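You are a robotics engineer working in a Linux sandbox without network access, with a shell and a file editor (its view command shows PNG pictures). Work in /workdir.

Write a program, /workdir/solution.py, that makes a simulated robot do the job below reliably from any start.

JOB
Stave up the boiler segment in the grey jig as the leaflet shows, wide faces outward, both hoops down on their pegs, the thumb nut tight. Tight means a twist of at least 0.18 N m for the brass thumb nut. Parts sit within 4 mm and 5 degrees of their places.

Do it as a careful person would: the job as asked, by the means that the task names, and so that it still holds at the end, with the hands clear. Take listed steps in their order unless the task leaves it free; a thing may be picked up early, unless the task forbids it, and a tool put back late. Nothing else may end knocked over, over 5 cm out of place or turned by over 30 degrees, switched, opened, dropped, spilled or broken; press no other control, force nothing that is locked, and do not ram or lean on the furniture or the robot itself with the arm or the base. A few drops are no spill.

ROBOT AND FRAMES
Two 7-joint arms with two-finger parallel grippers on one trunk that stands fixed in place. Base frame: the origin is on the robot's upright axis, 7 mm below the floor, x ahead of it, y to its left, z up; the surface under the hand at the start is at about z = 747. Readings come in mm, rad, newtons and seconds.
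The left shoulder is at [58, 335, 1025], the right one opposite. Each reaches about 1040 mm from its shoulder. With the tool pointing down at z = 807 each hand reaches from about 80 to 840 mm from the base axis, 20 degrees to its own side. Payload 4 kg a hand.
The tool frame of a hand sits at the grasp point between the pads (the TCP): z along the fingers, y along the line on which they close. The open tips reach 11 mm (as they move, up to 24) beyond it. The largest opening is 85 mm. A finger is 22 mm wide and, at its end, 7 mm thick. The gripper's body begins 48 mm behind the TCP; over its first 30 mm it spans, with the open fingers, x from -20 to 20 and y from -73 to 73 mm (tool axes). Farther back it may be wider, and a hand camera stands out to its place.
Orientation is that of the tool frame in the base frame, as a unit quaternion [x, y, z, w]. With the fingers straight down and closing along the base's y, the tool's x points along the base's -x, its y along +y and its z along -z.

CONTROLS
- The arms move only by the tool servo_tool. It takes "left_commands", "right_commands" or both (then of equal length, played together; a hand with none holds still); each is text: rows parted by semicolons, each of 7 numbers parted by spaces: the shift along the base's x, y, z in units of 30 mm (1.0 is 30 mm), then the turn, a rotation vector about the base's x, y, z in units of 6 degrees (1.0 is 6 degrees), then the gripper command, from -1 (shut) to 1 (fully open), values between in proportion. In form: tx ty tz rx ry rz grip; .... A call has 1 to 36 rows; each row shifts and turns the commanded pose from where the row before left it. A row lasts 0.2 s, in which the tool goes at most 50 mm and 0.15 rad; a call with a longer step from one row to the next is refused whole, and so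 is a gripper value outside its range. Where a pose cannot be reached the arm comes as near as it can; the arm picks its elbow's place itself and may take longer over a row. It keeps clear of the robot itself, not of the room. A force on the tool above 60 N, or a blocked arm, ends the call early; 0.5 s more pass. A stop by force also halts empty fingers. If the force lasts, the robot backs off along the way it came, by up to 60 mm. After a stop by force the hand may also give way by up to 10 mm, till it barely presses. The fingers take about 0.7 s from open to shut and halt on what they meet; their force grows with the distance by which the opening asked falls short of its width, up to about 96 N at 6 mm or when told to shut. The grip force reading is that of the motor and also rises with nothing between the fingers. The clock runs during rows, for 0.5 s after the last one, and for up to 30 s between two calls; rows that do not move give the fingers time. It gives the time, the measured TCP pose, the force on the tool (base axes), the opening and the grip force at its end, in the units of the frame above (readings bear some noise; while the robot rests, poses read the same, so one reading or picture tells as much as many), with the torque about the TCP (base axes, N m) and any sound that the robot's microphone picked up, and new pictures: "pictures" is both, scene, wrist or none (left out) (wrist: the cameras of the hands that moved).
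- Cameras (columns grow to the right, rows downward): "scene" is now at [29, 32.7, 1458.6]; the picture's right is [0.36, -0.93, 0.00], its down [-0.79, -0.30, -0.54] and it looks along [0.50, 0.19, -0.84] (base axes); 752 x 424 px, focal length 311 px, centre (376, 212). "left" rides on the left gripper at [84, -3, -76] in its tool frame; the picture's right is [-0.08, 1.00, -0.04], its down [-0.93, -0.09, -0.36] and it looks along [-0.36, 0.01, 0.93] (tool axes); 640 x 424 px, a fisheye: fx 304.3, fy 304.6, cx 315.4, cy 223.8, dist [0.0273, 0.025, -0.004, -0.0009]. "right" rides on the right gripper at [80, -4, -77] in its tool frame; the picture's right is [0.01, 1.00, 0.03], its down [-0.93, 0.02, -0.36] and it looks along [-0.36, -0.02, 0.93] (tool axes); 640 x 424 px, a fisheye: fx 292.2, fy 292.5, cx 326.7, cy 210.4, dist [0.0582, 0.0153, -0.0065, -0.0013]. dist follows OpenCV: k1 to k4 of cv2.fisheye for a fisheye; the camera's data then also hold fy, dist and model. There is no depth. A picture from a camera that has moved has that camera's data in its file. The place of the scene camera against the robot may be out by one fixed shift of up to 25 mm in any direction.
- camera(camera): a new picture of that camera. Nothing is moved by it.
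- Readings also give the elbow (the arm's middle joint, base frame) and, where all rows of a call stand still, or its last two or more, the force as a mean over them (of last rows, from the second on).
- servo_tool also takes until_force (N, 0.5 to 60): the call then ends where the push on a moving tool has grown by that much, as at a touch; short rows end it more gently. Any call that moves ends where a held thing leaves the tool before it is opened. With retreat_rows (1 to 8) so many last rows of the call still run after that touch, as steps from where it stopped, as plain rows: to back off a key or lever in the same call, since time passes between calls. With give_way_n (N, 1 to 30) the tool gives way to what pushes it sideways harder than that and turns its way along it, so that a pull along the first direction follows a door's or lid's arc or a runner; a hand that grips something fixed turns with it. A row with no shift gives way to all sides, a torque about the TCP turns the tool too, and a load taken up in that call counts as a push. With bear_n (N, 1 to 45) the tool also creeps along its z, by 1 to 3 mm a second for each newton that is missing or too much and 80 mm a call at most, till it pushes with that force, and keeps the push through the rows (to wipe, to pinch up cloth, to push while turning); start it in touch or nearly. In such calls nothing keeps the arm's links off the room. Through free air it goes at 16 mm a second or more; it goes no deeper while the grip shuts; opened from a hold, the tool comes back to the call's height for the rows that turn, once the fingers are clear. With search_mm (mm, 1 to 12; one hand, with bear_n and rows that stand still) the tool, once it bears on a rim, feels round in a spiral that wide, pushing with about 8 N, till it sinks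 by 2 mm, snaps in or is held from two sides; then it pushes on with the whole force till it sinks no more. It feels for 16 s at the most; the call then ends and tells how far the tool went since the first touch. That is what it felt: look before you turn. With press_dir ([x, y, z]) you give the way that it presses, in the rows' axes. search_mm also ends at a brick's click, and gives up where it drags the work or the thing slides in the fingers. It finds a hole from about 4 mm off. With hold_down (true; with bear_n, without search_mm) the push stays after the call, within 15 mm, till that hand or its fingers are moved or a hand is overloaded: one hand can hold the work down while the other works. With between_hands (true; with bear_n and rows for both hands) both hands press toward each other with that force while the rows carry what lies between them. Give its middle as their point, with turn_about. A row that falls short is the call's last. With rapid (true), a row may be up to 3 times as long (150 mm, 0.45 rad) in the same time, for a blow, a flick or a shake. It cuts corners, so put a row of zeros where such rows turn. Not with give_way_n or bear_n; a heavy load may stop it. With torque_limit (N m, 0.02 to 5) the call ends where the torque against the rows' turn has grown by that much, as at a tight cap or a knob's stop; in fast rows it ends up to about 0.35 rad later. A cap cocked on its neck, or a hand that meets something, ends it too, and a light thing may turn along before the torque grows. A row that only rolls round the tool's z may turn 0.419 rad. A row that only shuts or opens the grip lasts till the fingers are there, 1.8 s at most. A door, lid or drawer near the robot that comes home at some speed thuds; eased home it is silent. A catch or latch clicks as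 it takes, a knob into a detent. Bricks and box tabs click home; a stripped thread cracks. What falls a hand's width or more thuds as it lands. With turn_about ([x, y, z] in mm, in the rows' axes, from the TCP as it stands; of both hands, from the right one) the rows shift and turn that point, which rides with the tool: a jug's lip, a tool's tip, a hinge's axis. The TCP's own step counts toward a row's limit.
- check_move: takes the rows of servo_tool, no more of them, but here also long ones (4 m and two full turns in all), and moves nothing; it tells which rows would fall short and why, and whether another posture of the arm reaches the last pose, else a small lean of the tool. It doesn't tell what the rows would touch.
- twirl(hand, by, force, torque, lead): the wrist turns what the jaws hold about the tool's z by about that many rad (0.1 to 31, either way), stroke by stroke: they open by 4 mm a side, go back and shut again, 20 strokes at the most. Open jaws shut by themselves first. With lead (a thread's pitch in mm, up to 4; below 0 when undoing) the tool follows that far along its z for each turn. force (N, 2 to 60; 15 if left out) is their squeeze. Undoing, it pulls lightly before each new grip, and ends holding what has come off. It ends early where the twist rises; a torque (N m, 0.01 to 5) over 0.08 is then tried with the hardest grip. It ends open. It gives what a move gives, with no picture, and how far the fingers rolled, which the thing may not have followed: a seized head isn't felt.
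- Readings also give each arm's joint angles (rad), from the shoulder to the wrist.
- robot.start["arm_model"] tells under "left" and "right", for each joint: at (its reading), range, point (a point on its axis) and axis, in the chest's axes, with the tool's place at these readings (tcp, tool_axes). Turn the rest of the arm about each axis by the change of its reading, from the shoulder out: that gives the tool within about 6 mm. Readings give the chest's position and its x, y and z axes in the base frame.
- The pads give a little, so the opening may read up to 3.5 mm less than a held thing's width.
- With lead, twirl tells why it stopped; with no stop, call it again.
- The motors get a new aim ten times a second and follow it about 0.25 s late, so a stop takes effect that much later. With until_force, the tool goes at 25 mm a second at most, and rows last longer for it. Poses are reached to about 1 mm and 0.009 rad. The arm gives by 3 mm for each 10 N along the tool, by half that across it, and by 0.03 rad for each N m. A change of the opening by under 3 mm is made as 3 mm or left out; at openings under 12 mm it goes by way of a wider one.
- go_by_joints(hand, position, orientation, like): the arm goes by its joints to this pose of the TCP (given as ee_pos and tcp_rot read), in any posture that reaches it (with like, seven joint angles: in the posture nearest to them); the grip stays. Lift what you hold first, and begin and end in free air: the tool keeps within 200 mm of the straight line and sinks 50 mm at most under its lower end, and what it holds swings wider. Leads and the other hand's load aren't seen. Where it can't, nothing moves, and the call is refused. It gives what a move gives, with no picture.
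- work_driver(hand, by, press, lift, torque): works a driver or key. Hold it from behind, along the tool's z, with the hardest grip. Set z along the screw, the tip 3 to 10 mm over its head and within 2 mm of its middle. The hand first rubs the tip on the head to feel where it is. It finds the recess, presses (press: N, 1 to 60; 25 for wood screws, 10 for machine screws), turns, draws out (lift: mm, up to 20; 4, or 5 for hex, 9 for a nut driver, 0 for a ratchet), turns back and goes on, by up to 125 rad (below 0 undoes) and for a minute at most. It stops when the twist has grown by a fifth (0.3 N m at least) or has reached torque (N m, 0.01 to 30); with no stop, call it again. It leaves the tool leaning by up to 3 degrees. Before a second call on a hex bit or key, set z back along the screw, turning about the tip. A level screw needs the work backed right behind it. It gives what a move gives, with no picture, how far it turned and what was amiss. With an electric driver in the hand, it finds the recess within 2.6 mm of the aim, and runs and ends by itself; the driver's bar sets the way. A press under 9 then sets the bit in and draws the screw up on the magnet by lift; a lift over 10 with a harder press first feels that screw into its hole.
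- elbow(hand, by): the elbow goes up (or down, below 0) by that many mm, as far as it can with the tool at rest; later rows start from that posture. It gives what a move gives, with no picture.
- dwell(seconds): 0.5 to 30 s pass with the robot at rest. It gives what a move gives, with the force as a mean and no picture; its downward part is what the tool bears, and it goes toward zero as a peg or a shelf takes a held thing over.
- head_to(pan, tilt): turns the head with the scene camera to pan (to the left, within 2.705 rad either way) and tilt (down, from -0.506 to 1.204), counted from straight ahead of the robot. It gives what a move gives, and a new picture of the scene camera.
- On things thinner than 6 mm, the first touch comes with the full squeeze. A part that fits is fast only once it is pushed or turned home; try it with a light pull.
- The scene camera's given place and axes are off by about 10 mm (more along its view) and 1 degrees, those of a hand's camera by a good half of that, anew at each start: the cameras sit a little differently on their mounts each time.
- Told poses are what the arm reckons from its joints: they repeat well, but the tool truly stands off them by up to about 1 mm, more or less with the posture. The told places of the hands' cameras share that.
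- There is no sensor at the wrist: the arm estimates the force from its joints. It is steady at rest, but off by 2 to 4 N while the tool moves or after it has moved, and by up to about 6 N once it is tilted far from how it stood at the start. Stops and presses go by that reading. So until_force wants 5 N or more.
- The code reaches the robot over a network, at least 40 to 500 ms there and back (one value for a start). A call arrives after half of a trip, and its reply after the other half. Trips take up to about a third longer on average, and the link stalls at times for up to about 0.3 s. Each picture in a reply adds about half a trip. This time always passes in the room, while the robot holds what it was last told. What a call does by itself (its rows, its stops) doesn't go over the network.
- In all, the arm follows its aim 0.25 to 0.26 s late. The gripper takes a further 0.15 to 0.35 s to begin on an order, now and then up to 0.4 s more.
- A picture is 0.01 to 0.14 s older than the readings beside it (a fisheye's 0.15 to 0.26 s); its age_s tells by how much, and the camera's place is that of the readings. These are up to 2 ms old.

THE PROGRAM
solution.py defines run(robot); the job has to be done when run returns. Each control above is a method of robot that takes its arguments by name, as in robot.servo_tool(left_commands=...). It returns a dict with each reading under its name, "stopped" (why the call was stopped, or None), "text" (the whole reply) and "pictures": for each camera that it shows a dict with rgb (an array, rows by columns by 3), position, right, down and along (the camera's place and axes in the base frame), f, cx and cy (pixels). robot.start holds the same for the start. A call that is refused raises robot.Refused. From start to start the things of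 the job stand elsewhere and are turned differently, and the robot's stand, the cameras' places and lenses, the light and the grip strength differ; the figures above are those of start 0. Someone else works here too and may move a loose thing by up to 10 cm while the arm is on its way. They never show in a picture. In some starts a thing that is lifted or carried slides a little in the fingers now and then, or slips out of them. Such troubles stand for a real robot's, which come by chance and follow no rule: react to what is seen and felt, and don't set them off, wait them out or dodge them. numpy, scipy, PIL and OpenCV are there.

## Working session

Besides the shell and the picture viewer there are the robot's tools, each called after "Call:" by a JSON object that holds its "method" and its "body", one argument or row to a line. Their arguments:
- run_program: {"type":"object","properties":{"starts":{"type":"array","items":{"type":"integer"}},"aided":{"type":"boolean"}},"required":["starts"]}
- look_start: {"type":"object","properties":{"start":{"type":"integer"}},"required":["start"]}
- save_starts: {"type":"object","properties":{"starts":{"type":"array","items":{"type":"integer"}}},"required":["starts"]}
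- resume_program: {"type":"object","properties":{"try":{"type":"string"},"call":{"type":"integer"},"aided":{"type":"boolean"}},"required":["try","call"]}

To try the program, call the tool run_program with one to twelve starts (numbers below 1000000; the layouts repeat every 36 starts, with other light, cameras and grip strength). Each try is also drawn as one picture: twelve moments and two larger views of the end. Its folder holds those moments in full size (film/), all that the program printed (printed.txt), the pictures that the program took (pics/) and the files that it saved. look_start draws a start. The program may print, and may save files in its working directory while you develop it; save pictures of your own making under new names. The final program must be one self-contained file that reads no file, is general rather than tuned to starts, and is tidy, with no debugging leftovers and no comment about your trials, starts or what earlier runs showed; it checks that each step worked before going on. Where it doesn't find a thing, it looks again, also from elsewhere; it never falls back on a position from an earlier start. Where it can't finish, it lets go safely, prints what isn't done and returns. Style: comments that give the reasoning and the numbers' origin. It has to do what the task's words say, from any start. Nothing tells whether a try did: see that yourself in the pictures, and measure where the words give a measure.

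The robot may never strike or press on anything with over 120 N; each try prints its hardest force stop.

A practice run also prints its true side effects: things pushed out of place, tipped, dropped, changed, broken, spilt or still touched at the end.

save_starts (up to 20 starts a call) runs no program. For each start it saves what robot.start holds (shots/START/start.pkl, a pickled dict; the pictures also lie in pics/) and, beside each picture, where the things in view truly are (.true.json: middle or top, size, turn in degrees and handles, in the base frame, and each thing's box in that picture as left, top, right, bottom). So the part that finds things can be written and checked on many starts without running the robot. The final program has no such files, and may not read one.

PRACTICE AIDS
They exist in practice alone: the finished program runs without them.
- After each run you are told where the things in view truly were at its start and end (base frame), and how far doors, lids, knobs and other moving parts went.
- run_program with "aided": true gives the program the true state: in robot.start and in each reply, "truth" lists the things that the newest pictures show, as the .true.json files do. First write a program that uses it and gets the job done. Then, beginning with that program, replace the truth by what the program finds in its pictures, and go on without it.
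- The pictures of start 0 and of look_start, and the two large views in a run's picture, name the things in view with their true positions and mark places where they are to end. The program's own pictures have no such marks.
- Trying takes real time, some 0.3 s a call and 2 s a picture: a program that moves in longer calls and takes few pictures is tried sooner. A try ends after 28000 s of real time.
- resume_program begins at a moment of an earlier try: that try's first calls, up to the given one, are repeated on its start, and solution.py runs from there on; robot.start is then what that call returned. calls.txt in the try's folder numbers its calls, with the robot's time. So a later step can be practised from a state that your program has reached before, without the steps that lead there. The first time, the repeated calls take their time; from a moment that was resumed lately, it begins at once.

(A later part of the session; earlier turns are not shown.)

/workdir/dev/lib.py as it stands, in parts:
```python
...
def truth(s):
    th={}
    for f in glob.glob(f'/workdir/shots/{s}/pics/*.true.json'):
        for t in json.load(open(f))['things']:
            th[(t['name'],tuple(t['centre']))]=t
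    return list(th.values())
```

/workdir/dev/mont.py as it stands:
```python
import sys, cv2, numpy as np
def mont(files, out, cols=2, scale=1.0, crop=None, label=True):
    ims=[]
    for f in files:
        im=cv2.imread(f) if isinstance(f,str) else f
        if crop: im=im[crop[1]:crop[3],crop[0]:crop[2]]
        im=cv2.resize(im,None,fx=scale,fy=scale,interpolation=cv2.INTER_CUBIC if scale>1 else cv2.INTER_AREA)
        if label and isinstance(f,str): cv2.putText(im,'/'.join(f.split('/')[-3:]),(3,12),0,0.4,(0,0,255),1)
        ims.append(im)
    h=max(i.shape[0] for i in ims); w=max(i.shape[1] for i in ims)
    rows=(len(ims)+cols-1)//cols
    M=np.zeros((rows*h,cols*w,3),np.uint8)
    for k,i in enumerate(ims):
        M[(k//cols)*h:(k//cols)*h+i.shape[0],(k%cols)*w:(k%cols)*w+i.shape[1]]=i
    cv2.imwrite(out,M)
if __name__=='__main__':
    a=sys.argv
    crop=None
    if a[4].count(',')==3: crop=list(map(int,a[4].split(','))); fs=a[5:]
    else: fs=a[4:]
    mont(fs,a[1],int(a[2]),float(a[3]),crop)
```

View /tmp/a.png

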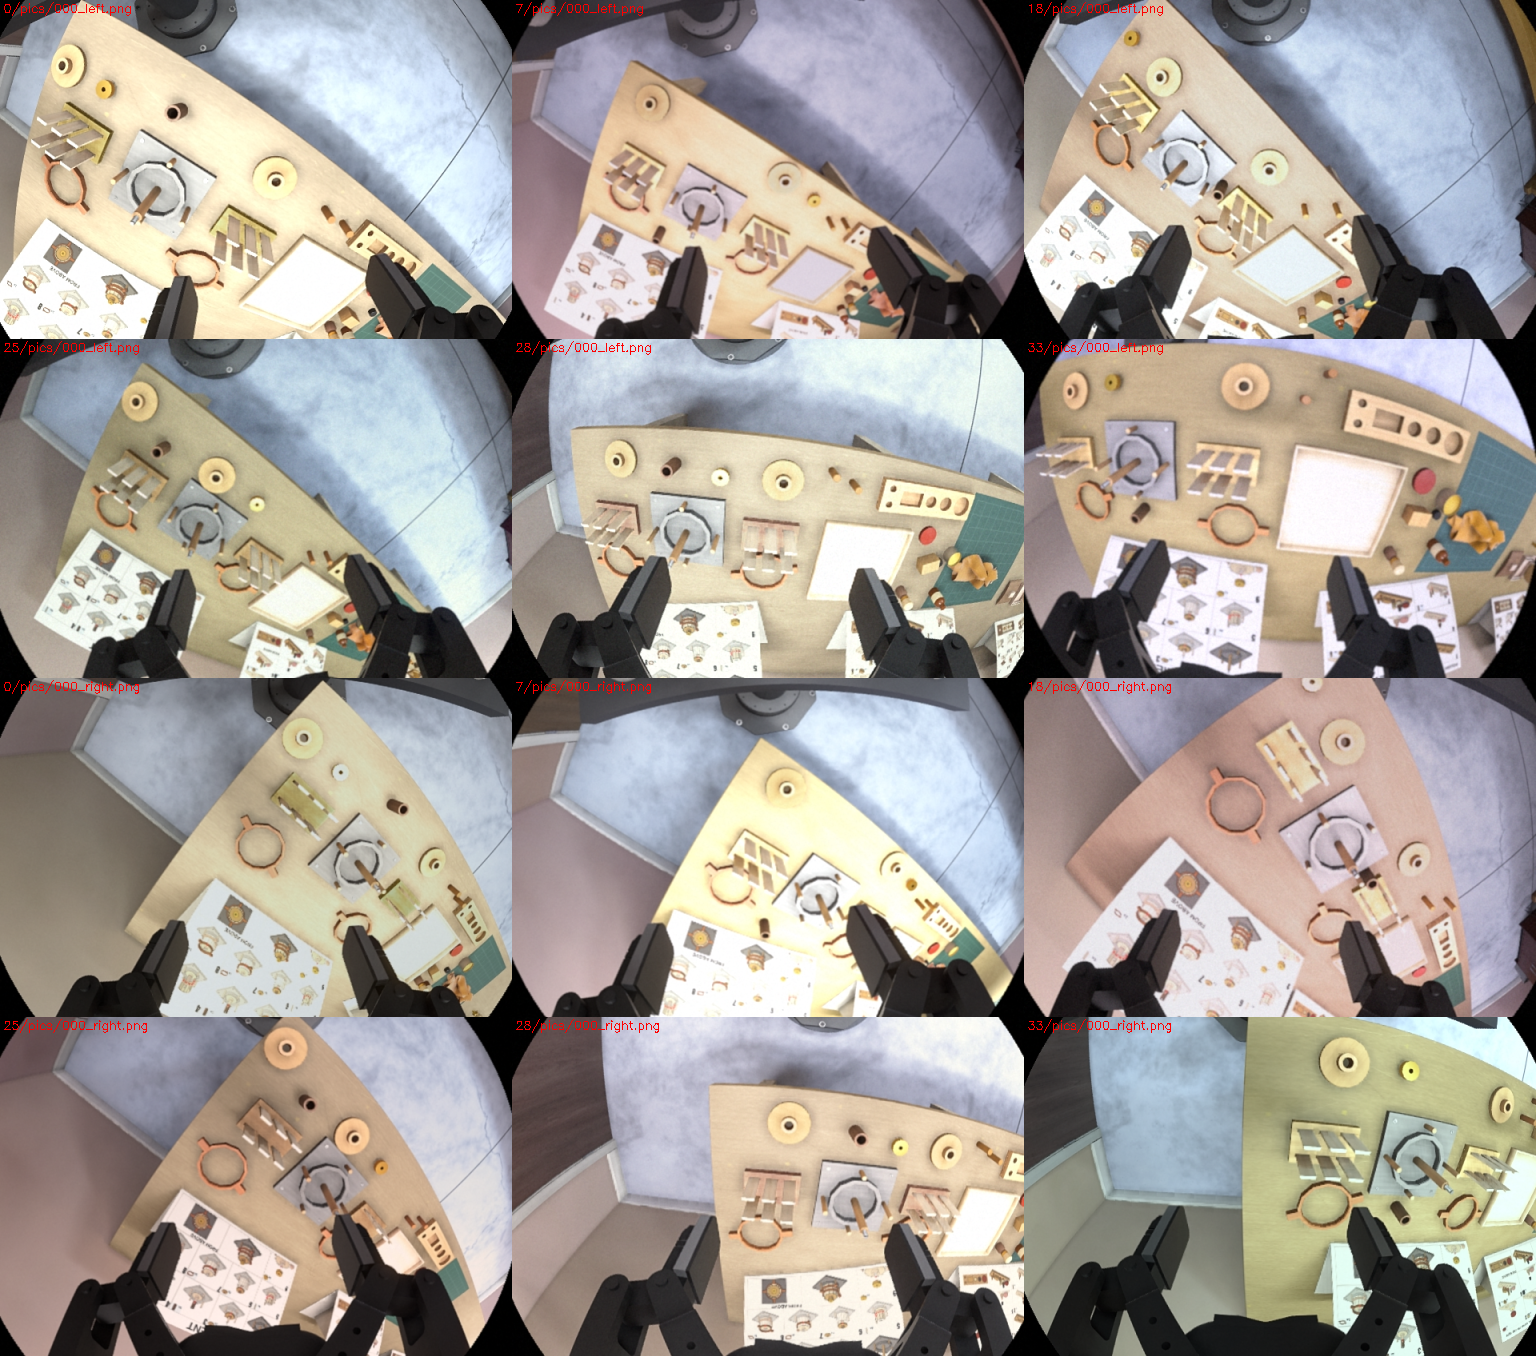

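```bash
cd /workdir && ls runs/006_start3 runs/007_start3; python3 dev/mont.py /tmp/a.png 3 1.0 runs/008_start3/s{7,0,1,2,3,5}.png runs/004_start3/pics/{009,026,033}_left.png; cat dev/m_all.py
```

```text
runs/006_start3:
calls.txt
film
film.png
log.txt
pics
printed.txt
s0.png
s1.png
s2.png
solution.py
t0a.png
t0b.png
t1a.png
t1b.png
t2a.png
t2b.png
t3a.png
t3b.png
t4a.png
t4b.png
t5a.png
t5b.png

runs/007_start3:
calls.txt
film
film.png
log.txt
pics
printed.txt
solution.py
from ef import *
from mont import mont
cal=np.load('cal3b.npy')
fs=sorted(glob.glob('../runs/004_start3/pics/*_left.png'))[3:-5]+sorted(glob.glob('../runs/003_start3/pics/*_left.png'))[-4:]
allc=[corr(loadcam(f),cal) for f in fs]
out=[]
def go(D,mk,maxd=300,fixed=()):
    N=len(D); p=np.array([D['x'],D['y'],D['z']+10])
    cams=[c for c in allc if np.linalg.norm(c.p-p)<maxd and 30<c.proj(p)[1]<280 and abs(c.proj(p)[0]-320)<250]
    cams.sort(key=lambda c:np.linalg.norm(c.p-p))
    def build(x):
        d=type('o',(),dict(zip(D,x))); return mk(d),Rz(d.yaw),x[:3]
    def camf(x,i): return corr(cams[i],np.r_[x[N+3*i:N+3+3*i]@cams[i].R.T,0,0,0])
    dr=[]
    xx,sd,m=fit(build,np.r_[list(D.values()),np.zeros(3*len(cams))],[.01 if k in fixed else 3 for k in D]+[.35]*3*len(cams),cams,camf,(4,3,2,1.5,1.5),dr)
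    print(len(cams),{k:round(float(a),2) for k,a,b in zip(D,xx,sd)},round(m,2)); out.append(cv2.resize(dr[2],None,fx=.8,fy=.8))
go(dict(x=505.5,y=-6.4,z=753.3,yaw=-93.8,rin=43.3,half=76.7),lambda d:[Solid(-12,0,d.half,sides=4,n=96),Solid(0,15.8,52.8,44.9,12,edges='tT'),Solid(0,13,52.8,d.rin,12,edges='B'),Solid(0,97,7.4)],230)
go(dict(x=362,y=188,z=741.4,yaw=0,r=38.5,h=10,rb=12.6,ri=8,H=24.7),lambda d:[Solid(0,d.h,d.r),Solid(d.h,d.H,d.rb,d.ri,n=24,edges='tTbv')],fixed='z')
go(dict(x=391,y=11,z=741.4,yaw=0,r=12.4,h=51.3,ri=8),lambda d:[Solid(0,d.h,d.r,d.ri,n=24,edges='tTbv')],fixed='z')
c=allc[fs.index('../runs/004_start3/pics/042_left.png')]; nu=c.atz((639-314,423-(1601-1272)),755); print(nu)
go(dict(x=nu[0],y=nu[1],z=741.4,yaw=0,r=15.8,h=13,ri=4,z0=0),lambda d:[Solid(d.z0,d.h,d.r,d.ri,n=24,edges='tTbv')],fixed='z')
def box(a,b): return [(-a,-b),(a,-b),(a,b),(-a,b)]
go(dict(x=603,y=179,z=741.5,yaw=-86,ro=50.5,ri=45.5,h=13.2,L=73.5,w=7,lh=13.2,l0=0,rm=44,zm=3),lambda d:[Solid(0,d.h,d.ro,d.ri,12,edges='tbT'),Solid(d.zm,d.h-3,d.ro,d.rm,12,edges='B')]+[Solid(d.l0,d.lh,corners=box((d.L-48)/2,d.w),at=(k*(d.L+48)/2,0),n=20,edges='tb') for k in (1,-1)],fixed='z')
def rack(d):
    o=[Solid(0,d.h,corners=box(d.a,d.b),at=(d.ox,d.oy),n=64)]
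    for i in (-1,0,1):
        for j in (-.5,.5): o.append(Solid(4,d.top,corners=[(-d.w,-d.t),(d.w,-d.t),(d.n,d.t),(-d.n,d.t)],at=(i*d.px,j*d.py),n=16,edges='tv'))
    return o
go(dict(x=508.3,y=171.5,z=741.4,yaw=-93.8,h=16,a=54,b=33,ox=0,oy=0,top=90.8,w=11.4,n=10.1,t=2.4,px=34.1,py=41.5),rack,fixed='z')
go(dict(x=485.3,y=-183.5,z=741.4,yaw=-93.8,h=16,a=54,b=33,ox=0,oy=0,top=90.8,w=11.4,n=10.1,t=2.4,px=34.1,py=41.5),rack,400,fixed='z')
mont(out,'/tmp/a.png',4)
```

View /tmp/a.png

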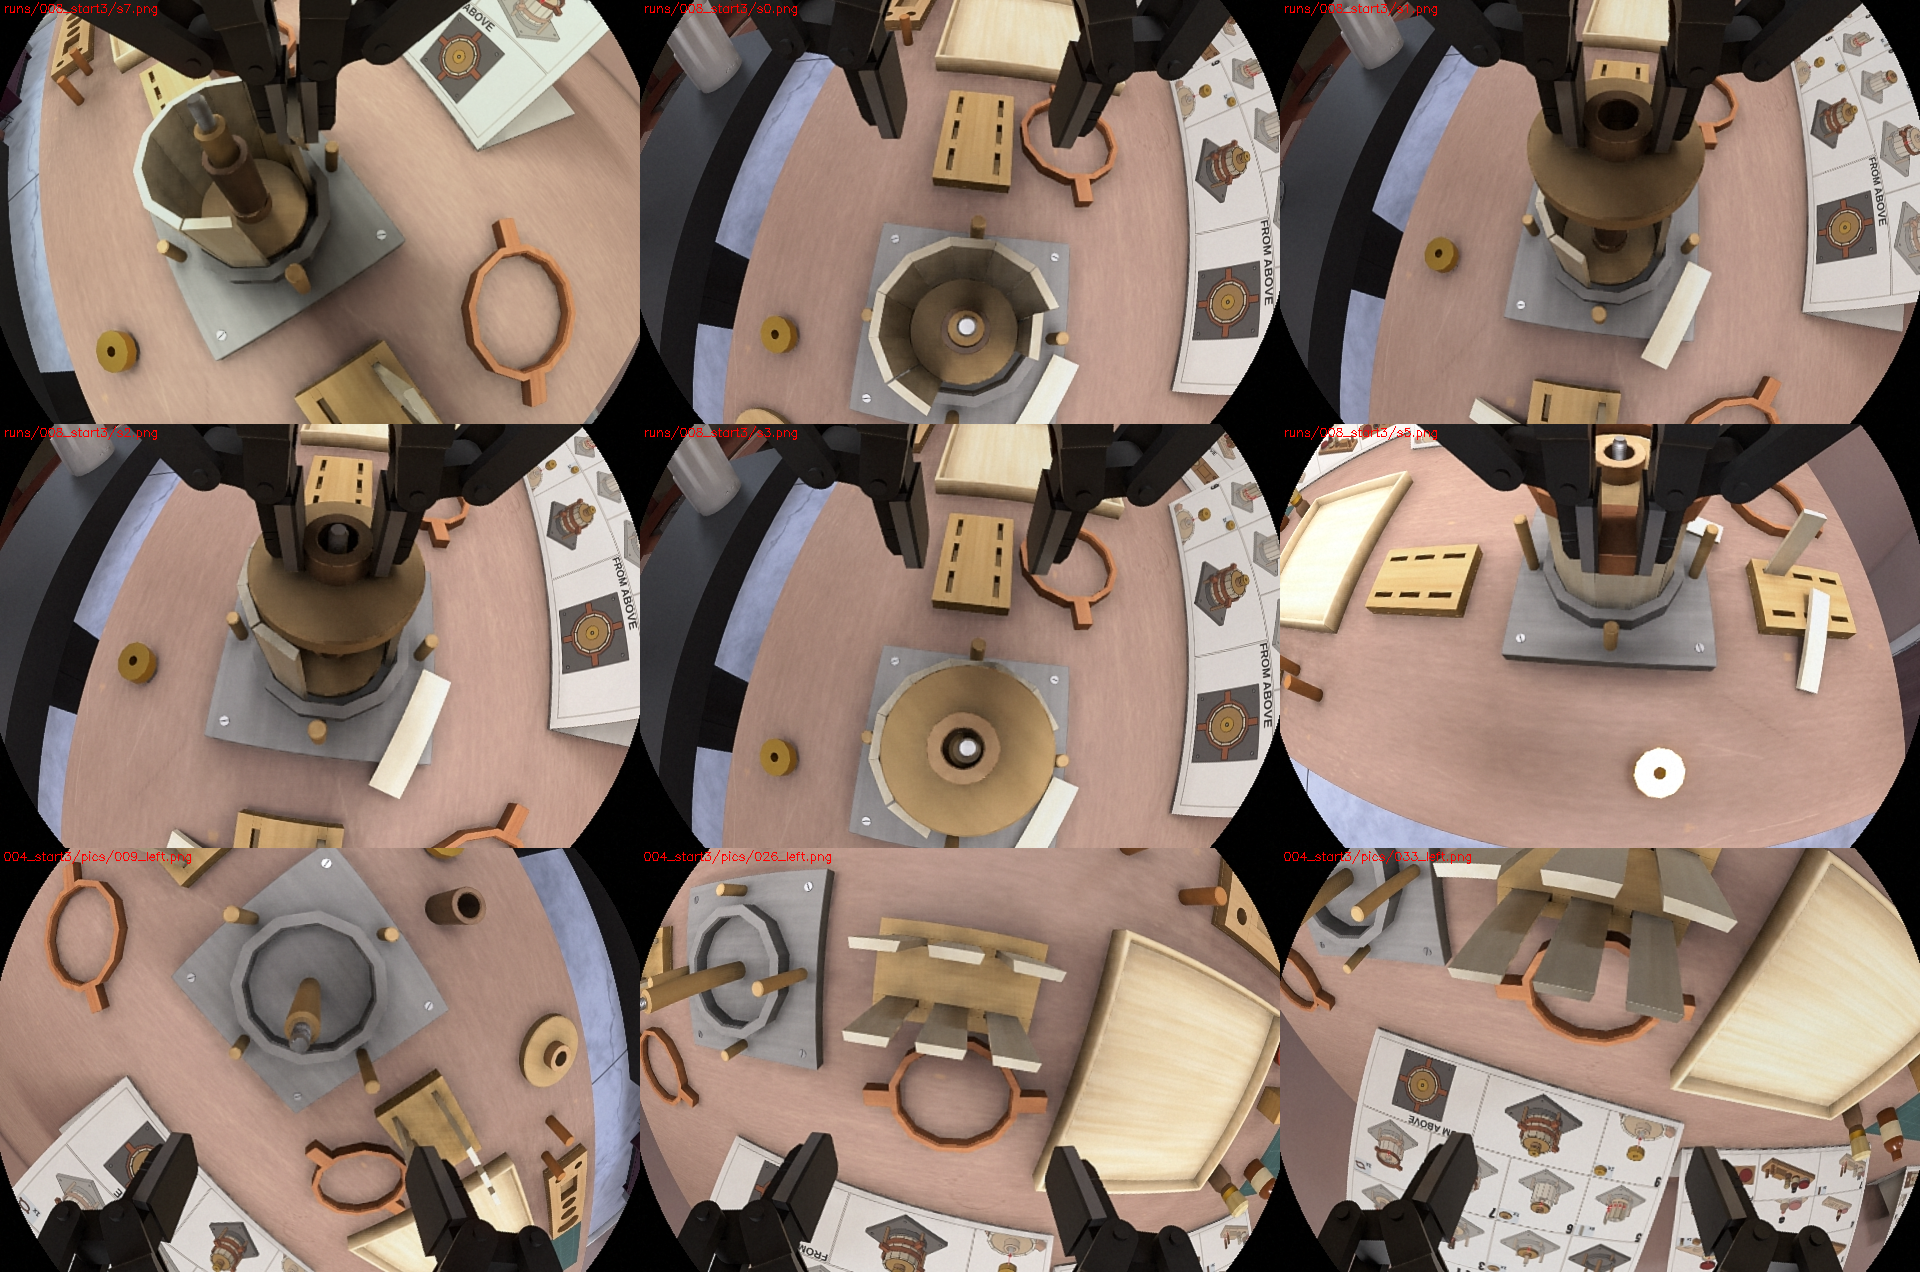

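```bash
cd /workdir && python3 dev/mont.py /tmp/a.png 3 0.8 runs/003_start3/pics/{002,003,005,006,007,009,010,011,013}_left.png
```

```text
(no output)
```

View /tmp/a.png

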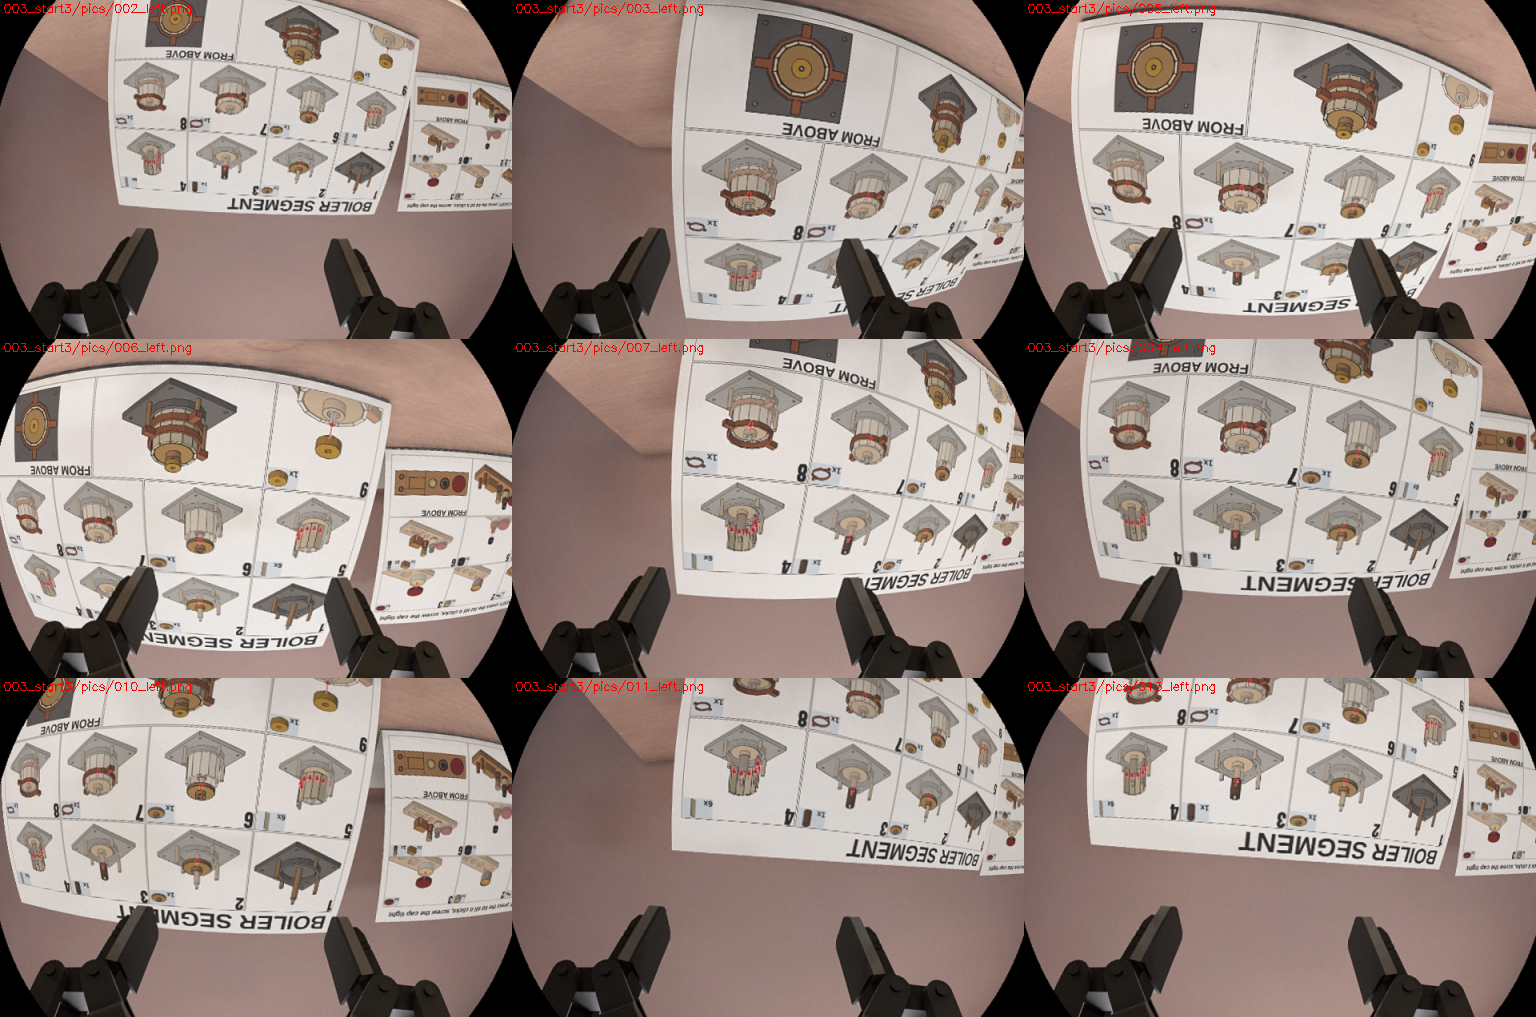

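```bash
cd /workdir && python3 -c "
import cv2,numpy as np
a=cv2.imread('runs/003_start3/pics/011_left.png')[35:165,215:385][::-1,::-1]
b=cv2.imread('runs/003_start3/pics/010_left.png')[70:200,330:500][::-1,::-1]
c=cv2.imread('runs/003_start3/pics/007_left.png')[160:290,215:385][::-1,::-1]
cv2.imwrite('/tmp/a.png',np.hstack([cv2.resize(x,None,fx=3.6,fy=3.6,interpolation=cv2.INTER_LANCZOS4) for x in (a,c,b)]))"
```

```text
(no output)
```

View /tmp/a.png

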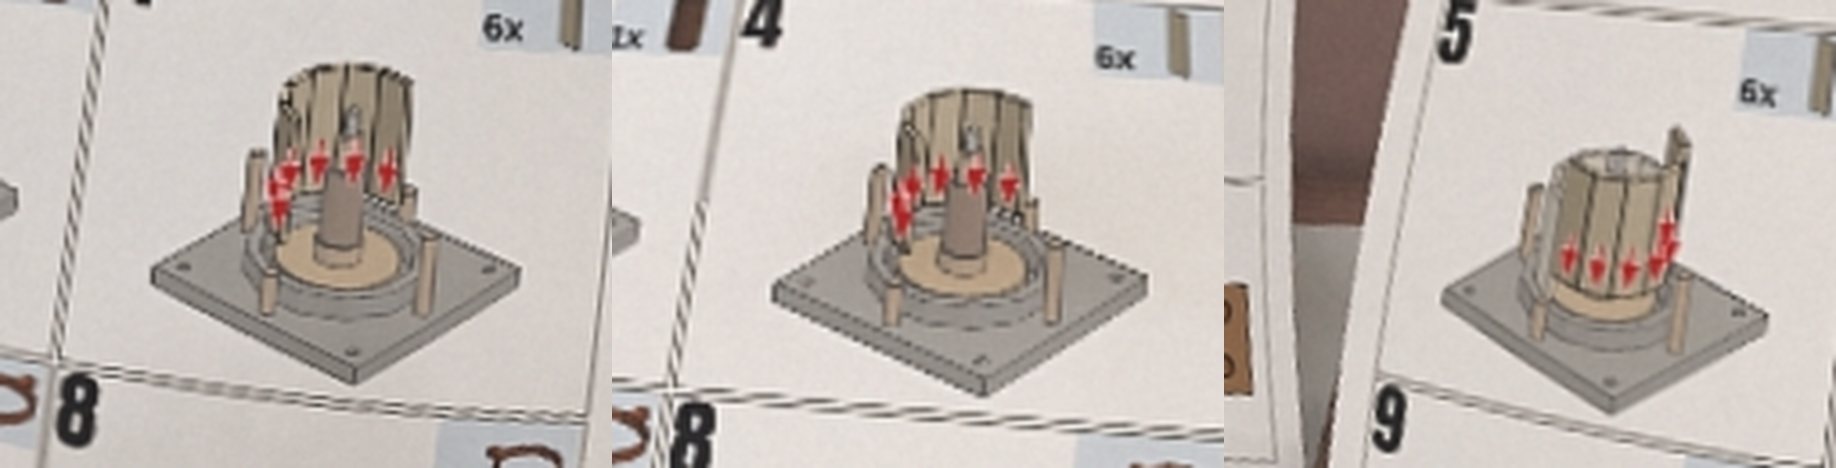

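```bash
cd /workdir/dev && python3 -c "
import pickle,numpy as np
from lib import *
s=pickle.load(open('../shots/3/start.pkl','rb'))
print([k for k in s]); 
for h in ('left','right'):
    m=s['arm_model'][h]; print(h,m if h=='left' else [j['range'] for j in m['joints']])
print({k:v for k,v in s['pictures']['left'].items() if k!='rgb'})
out=[]
for k in range(36):
    t=[x for x in truth(k) if 'stave' in x['name']]
    if k==0: print(t[0])
    c=np.mean([x['centre'] for x in t],0); out.append((k,len(t),c.round().astype(int).tolist()))
print(out)
"; cat ../runs/008_start3/log.txt | cut -c1-200 | head -20
```

```text
['stopped', 'text', 'time_s', 'left_ee_pos', 'left_tcp_rot', 'left_contact_force', 'left_moment', 'left_gripper_width', 'left_finger_force', 'left_joint angles', 'left_elbow', 'right_ee_pos', 'right_tcp_rot', 'right_contact_force', 'right_moment', 'right_gripper_width', 'right_finger_force', 'right_joint angles', 'right_elbow', 'chest position', 'chest axes', 'head pan, tilt', 'pictures', 'arm_model']
left {'at': [-0.39741, 0.36809, -1.09327, 1.55317, 0.32585, 1.42384, 2.42339], 'range': [[-3.05433, 3.05433], [-2.19911, 2.19911], [-3.05433, 3.05433], [0.03491, 2.53073], [-3.05433, 3.05433], [-2.04204, 2.04204], [-3.05433, 3.05433]], 'point': [[60.0, 330.0, -128.4], [57.9, 335.0, 0.0], [125.3, 370.1, 196.3], [191.3, 394.7, 394.6], [342.8, 254.4, 365.6], [421.6, 185.3, 349.9], [420.9, 185.1, 182.4]], 'axis': [[0.0, 0.0, -1.0], [-0.387, 0.9221, 0.0], [0.3318, 0.1393, 0.933], [0.5862, 0.7444, -0.3196], [0.7448, -0.6504, -0.1489], [0.6574, 0.7535, -0.0032], [-0.004, -0.0008, -1.0]], 'slides': [False, False, False, False, False, False, False], 'tcp': [420.3, 185.0, 40.4], 'tool_axes': [[-1.0, -0.0008, 0.004], [-0.0008, 1.0, -0.0008], [-0.004, -0.0008, -1.0]]}
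grip r 292.0 [504.3, -218.8, 839.7] e [0.3 0.2 0.1] [0.1 0.1 0.1] F [-0.5, 2.1, 0.0] w 4.9 42.5
in r 301.5 [540.4, -27.8, 868.2] e [ 0.5  0.9 -0.1] [ 0.   0.  -0.2] F [0.4, 0.4, -0.8] w 4.9 42.4
down r 303.3 [540.9, -27.9, 866.3] e [ 1.   0.8 21. ] [-0.1 -0.1 -0.2] F [0.6, 1.5, 3.6] w 4.9 43.1 stopped in row 5 (right hand): touch
at former l 323.4 [346.5, -142.7, 777.4] e [ 0.5 -0.4  0.2] [0.2 0.4 0.2] F [0.4, -1.2, -0.6] w 44.8 0.2
grip l 325.4 [346.0, -142.9, 777.8] e [ 0.  -0.6  0.6] [0.2 0.4 0.2] F [0.5, -0.5, -0.2] w 28.5 46.1
over l 330.4 [505.8, -6.4, 919.7] e [ 0.3 -0.1 -0.1] [0.1 0.4 0.2] F [1.7, -0.9, -1.6] w 28.5 46.1
stud l 332.5 [505.6, -6.8, 889.0] e [ 0.1 -0.5 -0.8] [0.1 0.4 0.2] F [0.0, -0.4, 0.8] w 28.5 45.5
post l 335.4 [505.8, -6.9, 876.9] e [ 0.3 -0.6 14.1] [0.  0.2 0.2] F [0.5, -1.0, 1.0] w 28.5 46.1 stopped in row 12 (left hand): touch
at hoop l 344.4 [606.9, 114.3, 766.0] e [ 0.7 -0.5 -0.2] [0.2 0.4 0.3] F [1.3, -0.3, 0.2] w 31.5 0.0
grip l 345.7 [606.7, 114.1, 765.6] e [ 0.5 -0.7 -0.6] [0.2 0.4 0.3] F [1.1, -0.5, 0.1] w 15.2 46.1
over l 353.1 [441.2, -3.0, 872.9] e [-0.4 -0.9 -0.9] [ 0.2 -0.   0.2] F [-0.3, 0.2, 1.1] w 15.2 46.7
hoop l 358.8 [440.9, -2.8, 807.5] e [-0.7 -0.7  3.7] [ 0.2 -0.6  0.3] F [0.2, 1.7, 9.6] w 15.2 46.4Traceback (most recent call last):
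  File "<string>", line 7, in <module>
    m=s['arm_model'][h]; print(h,m if h=='left' else [j['range'] for j in m['joints']])
                                                                          ~^^^^^^^^^^
KeyError: 'joints'
```

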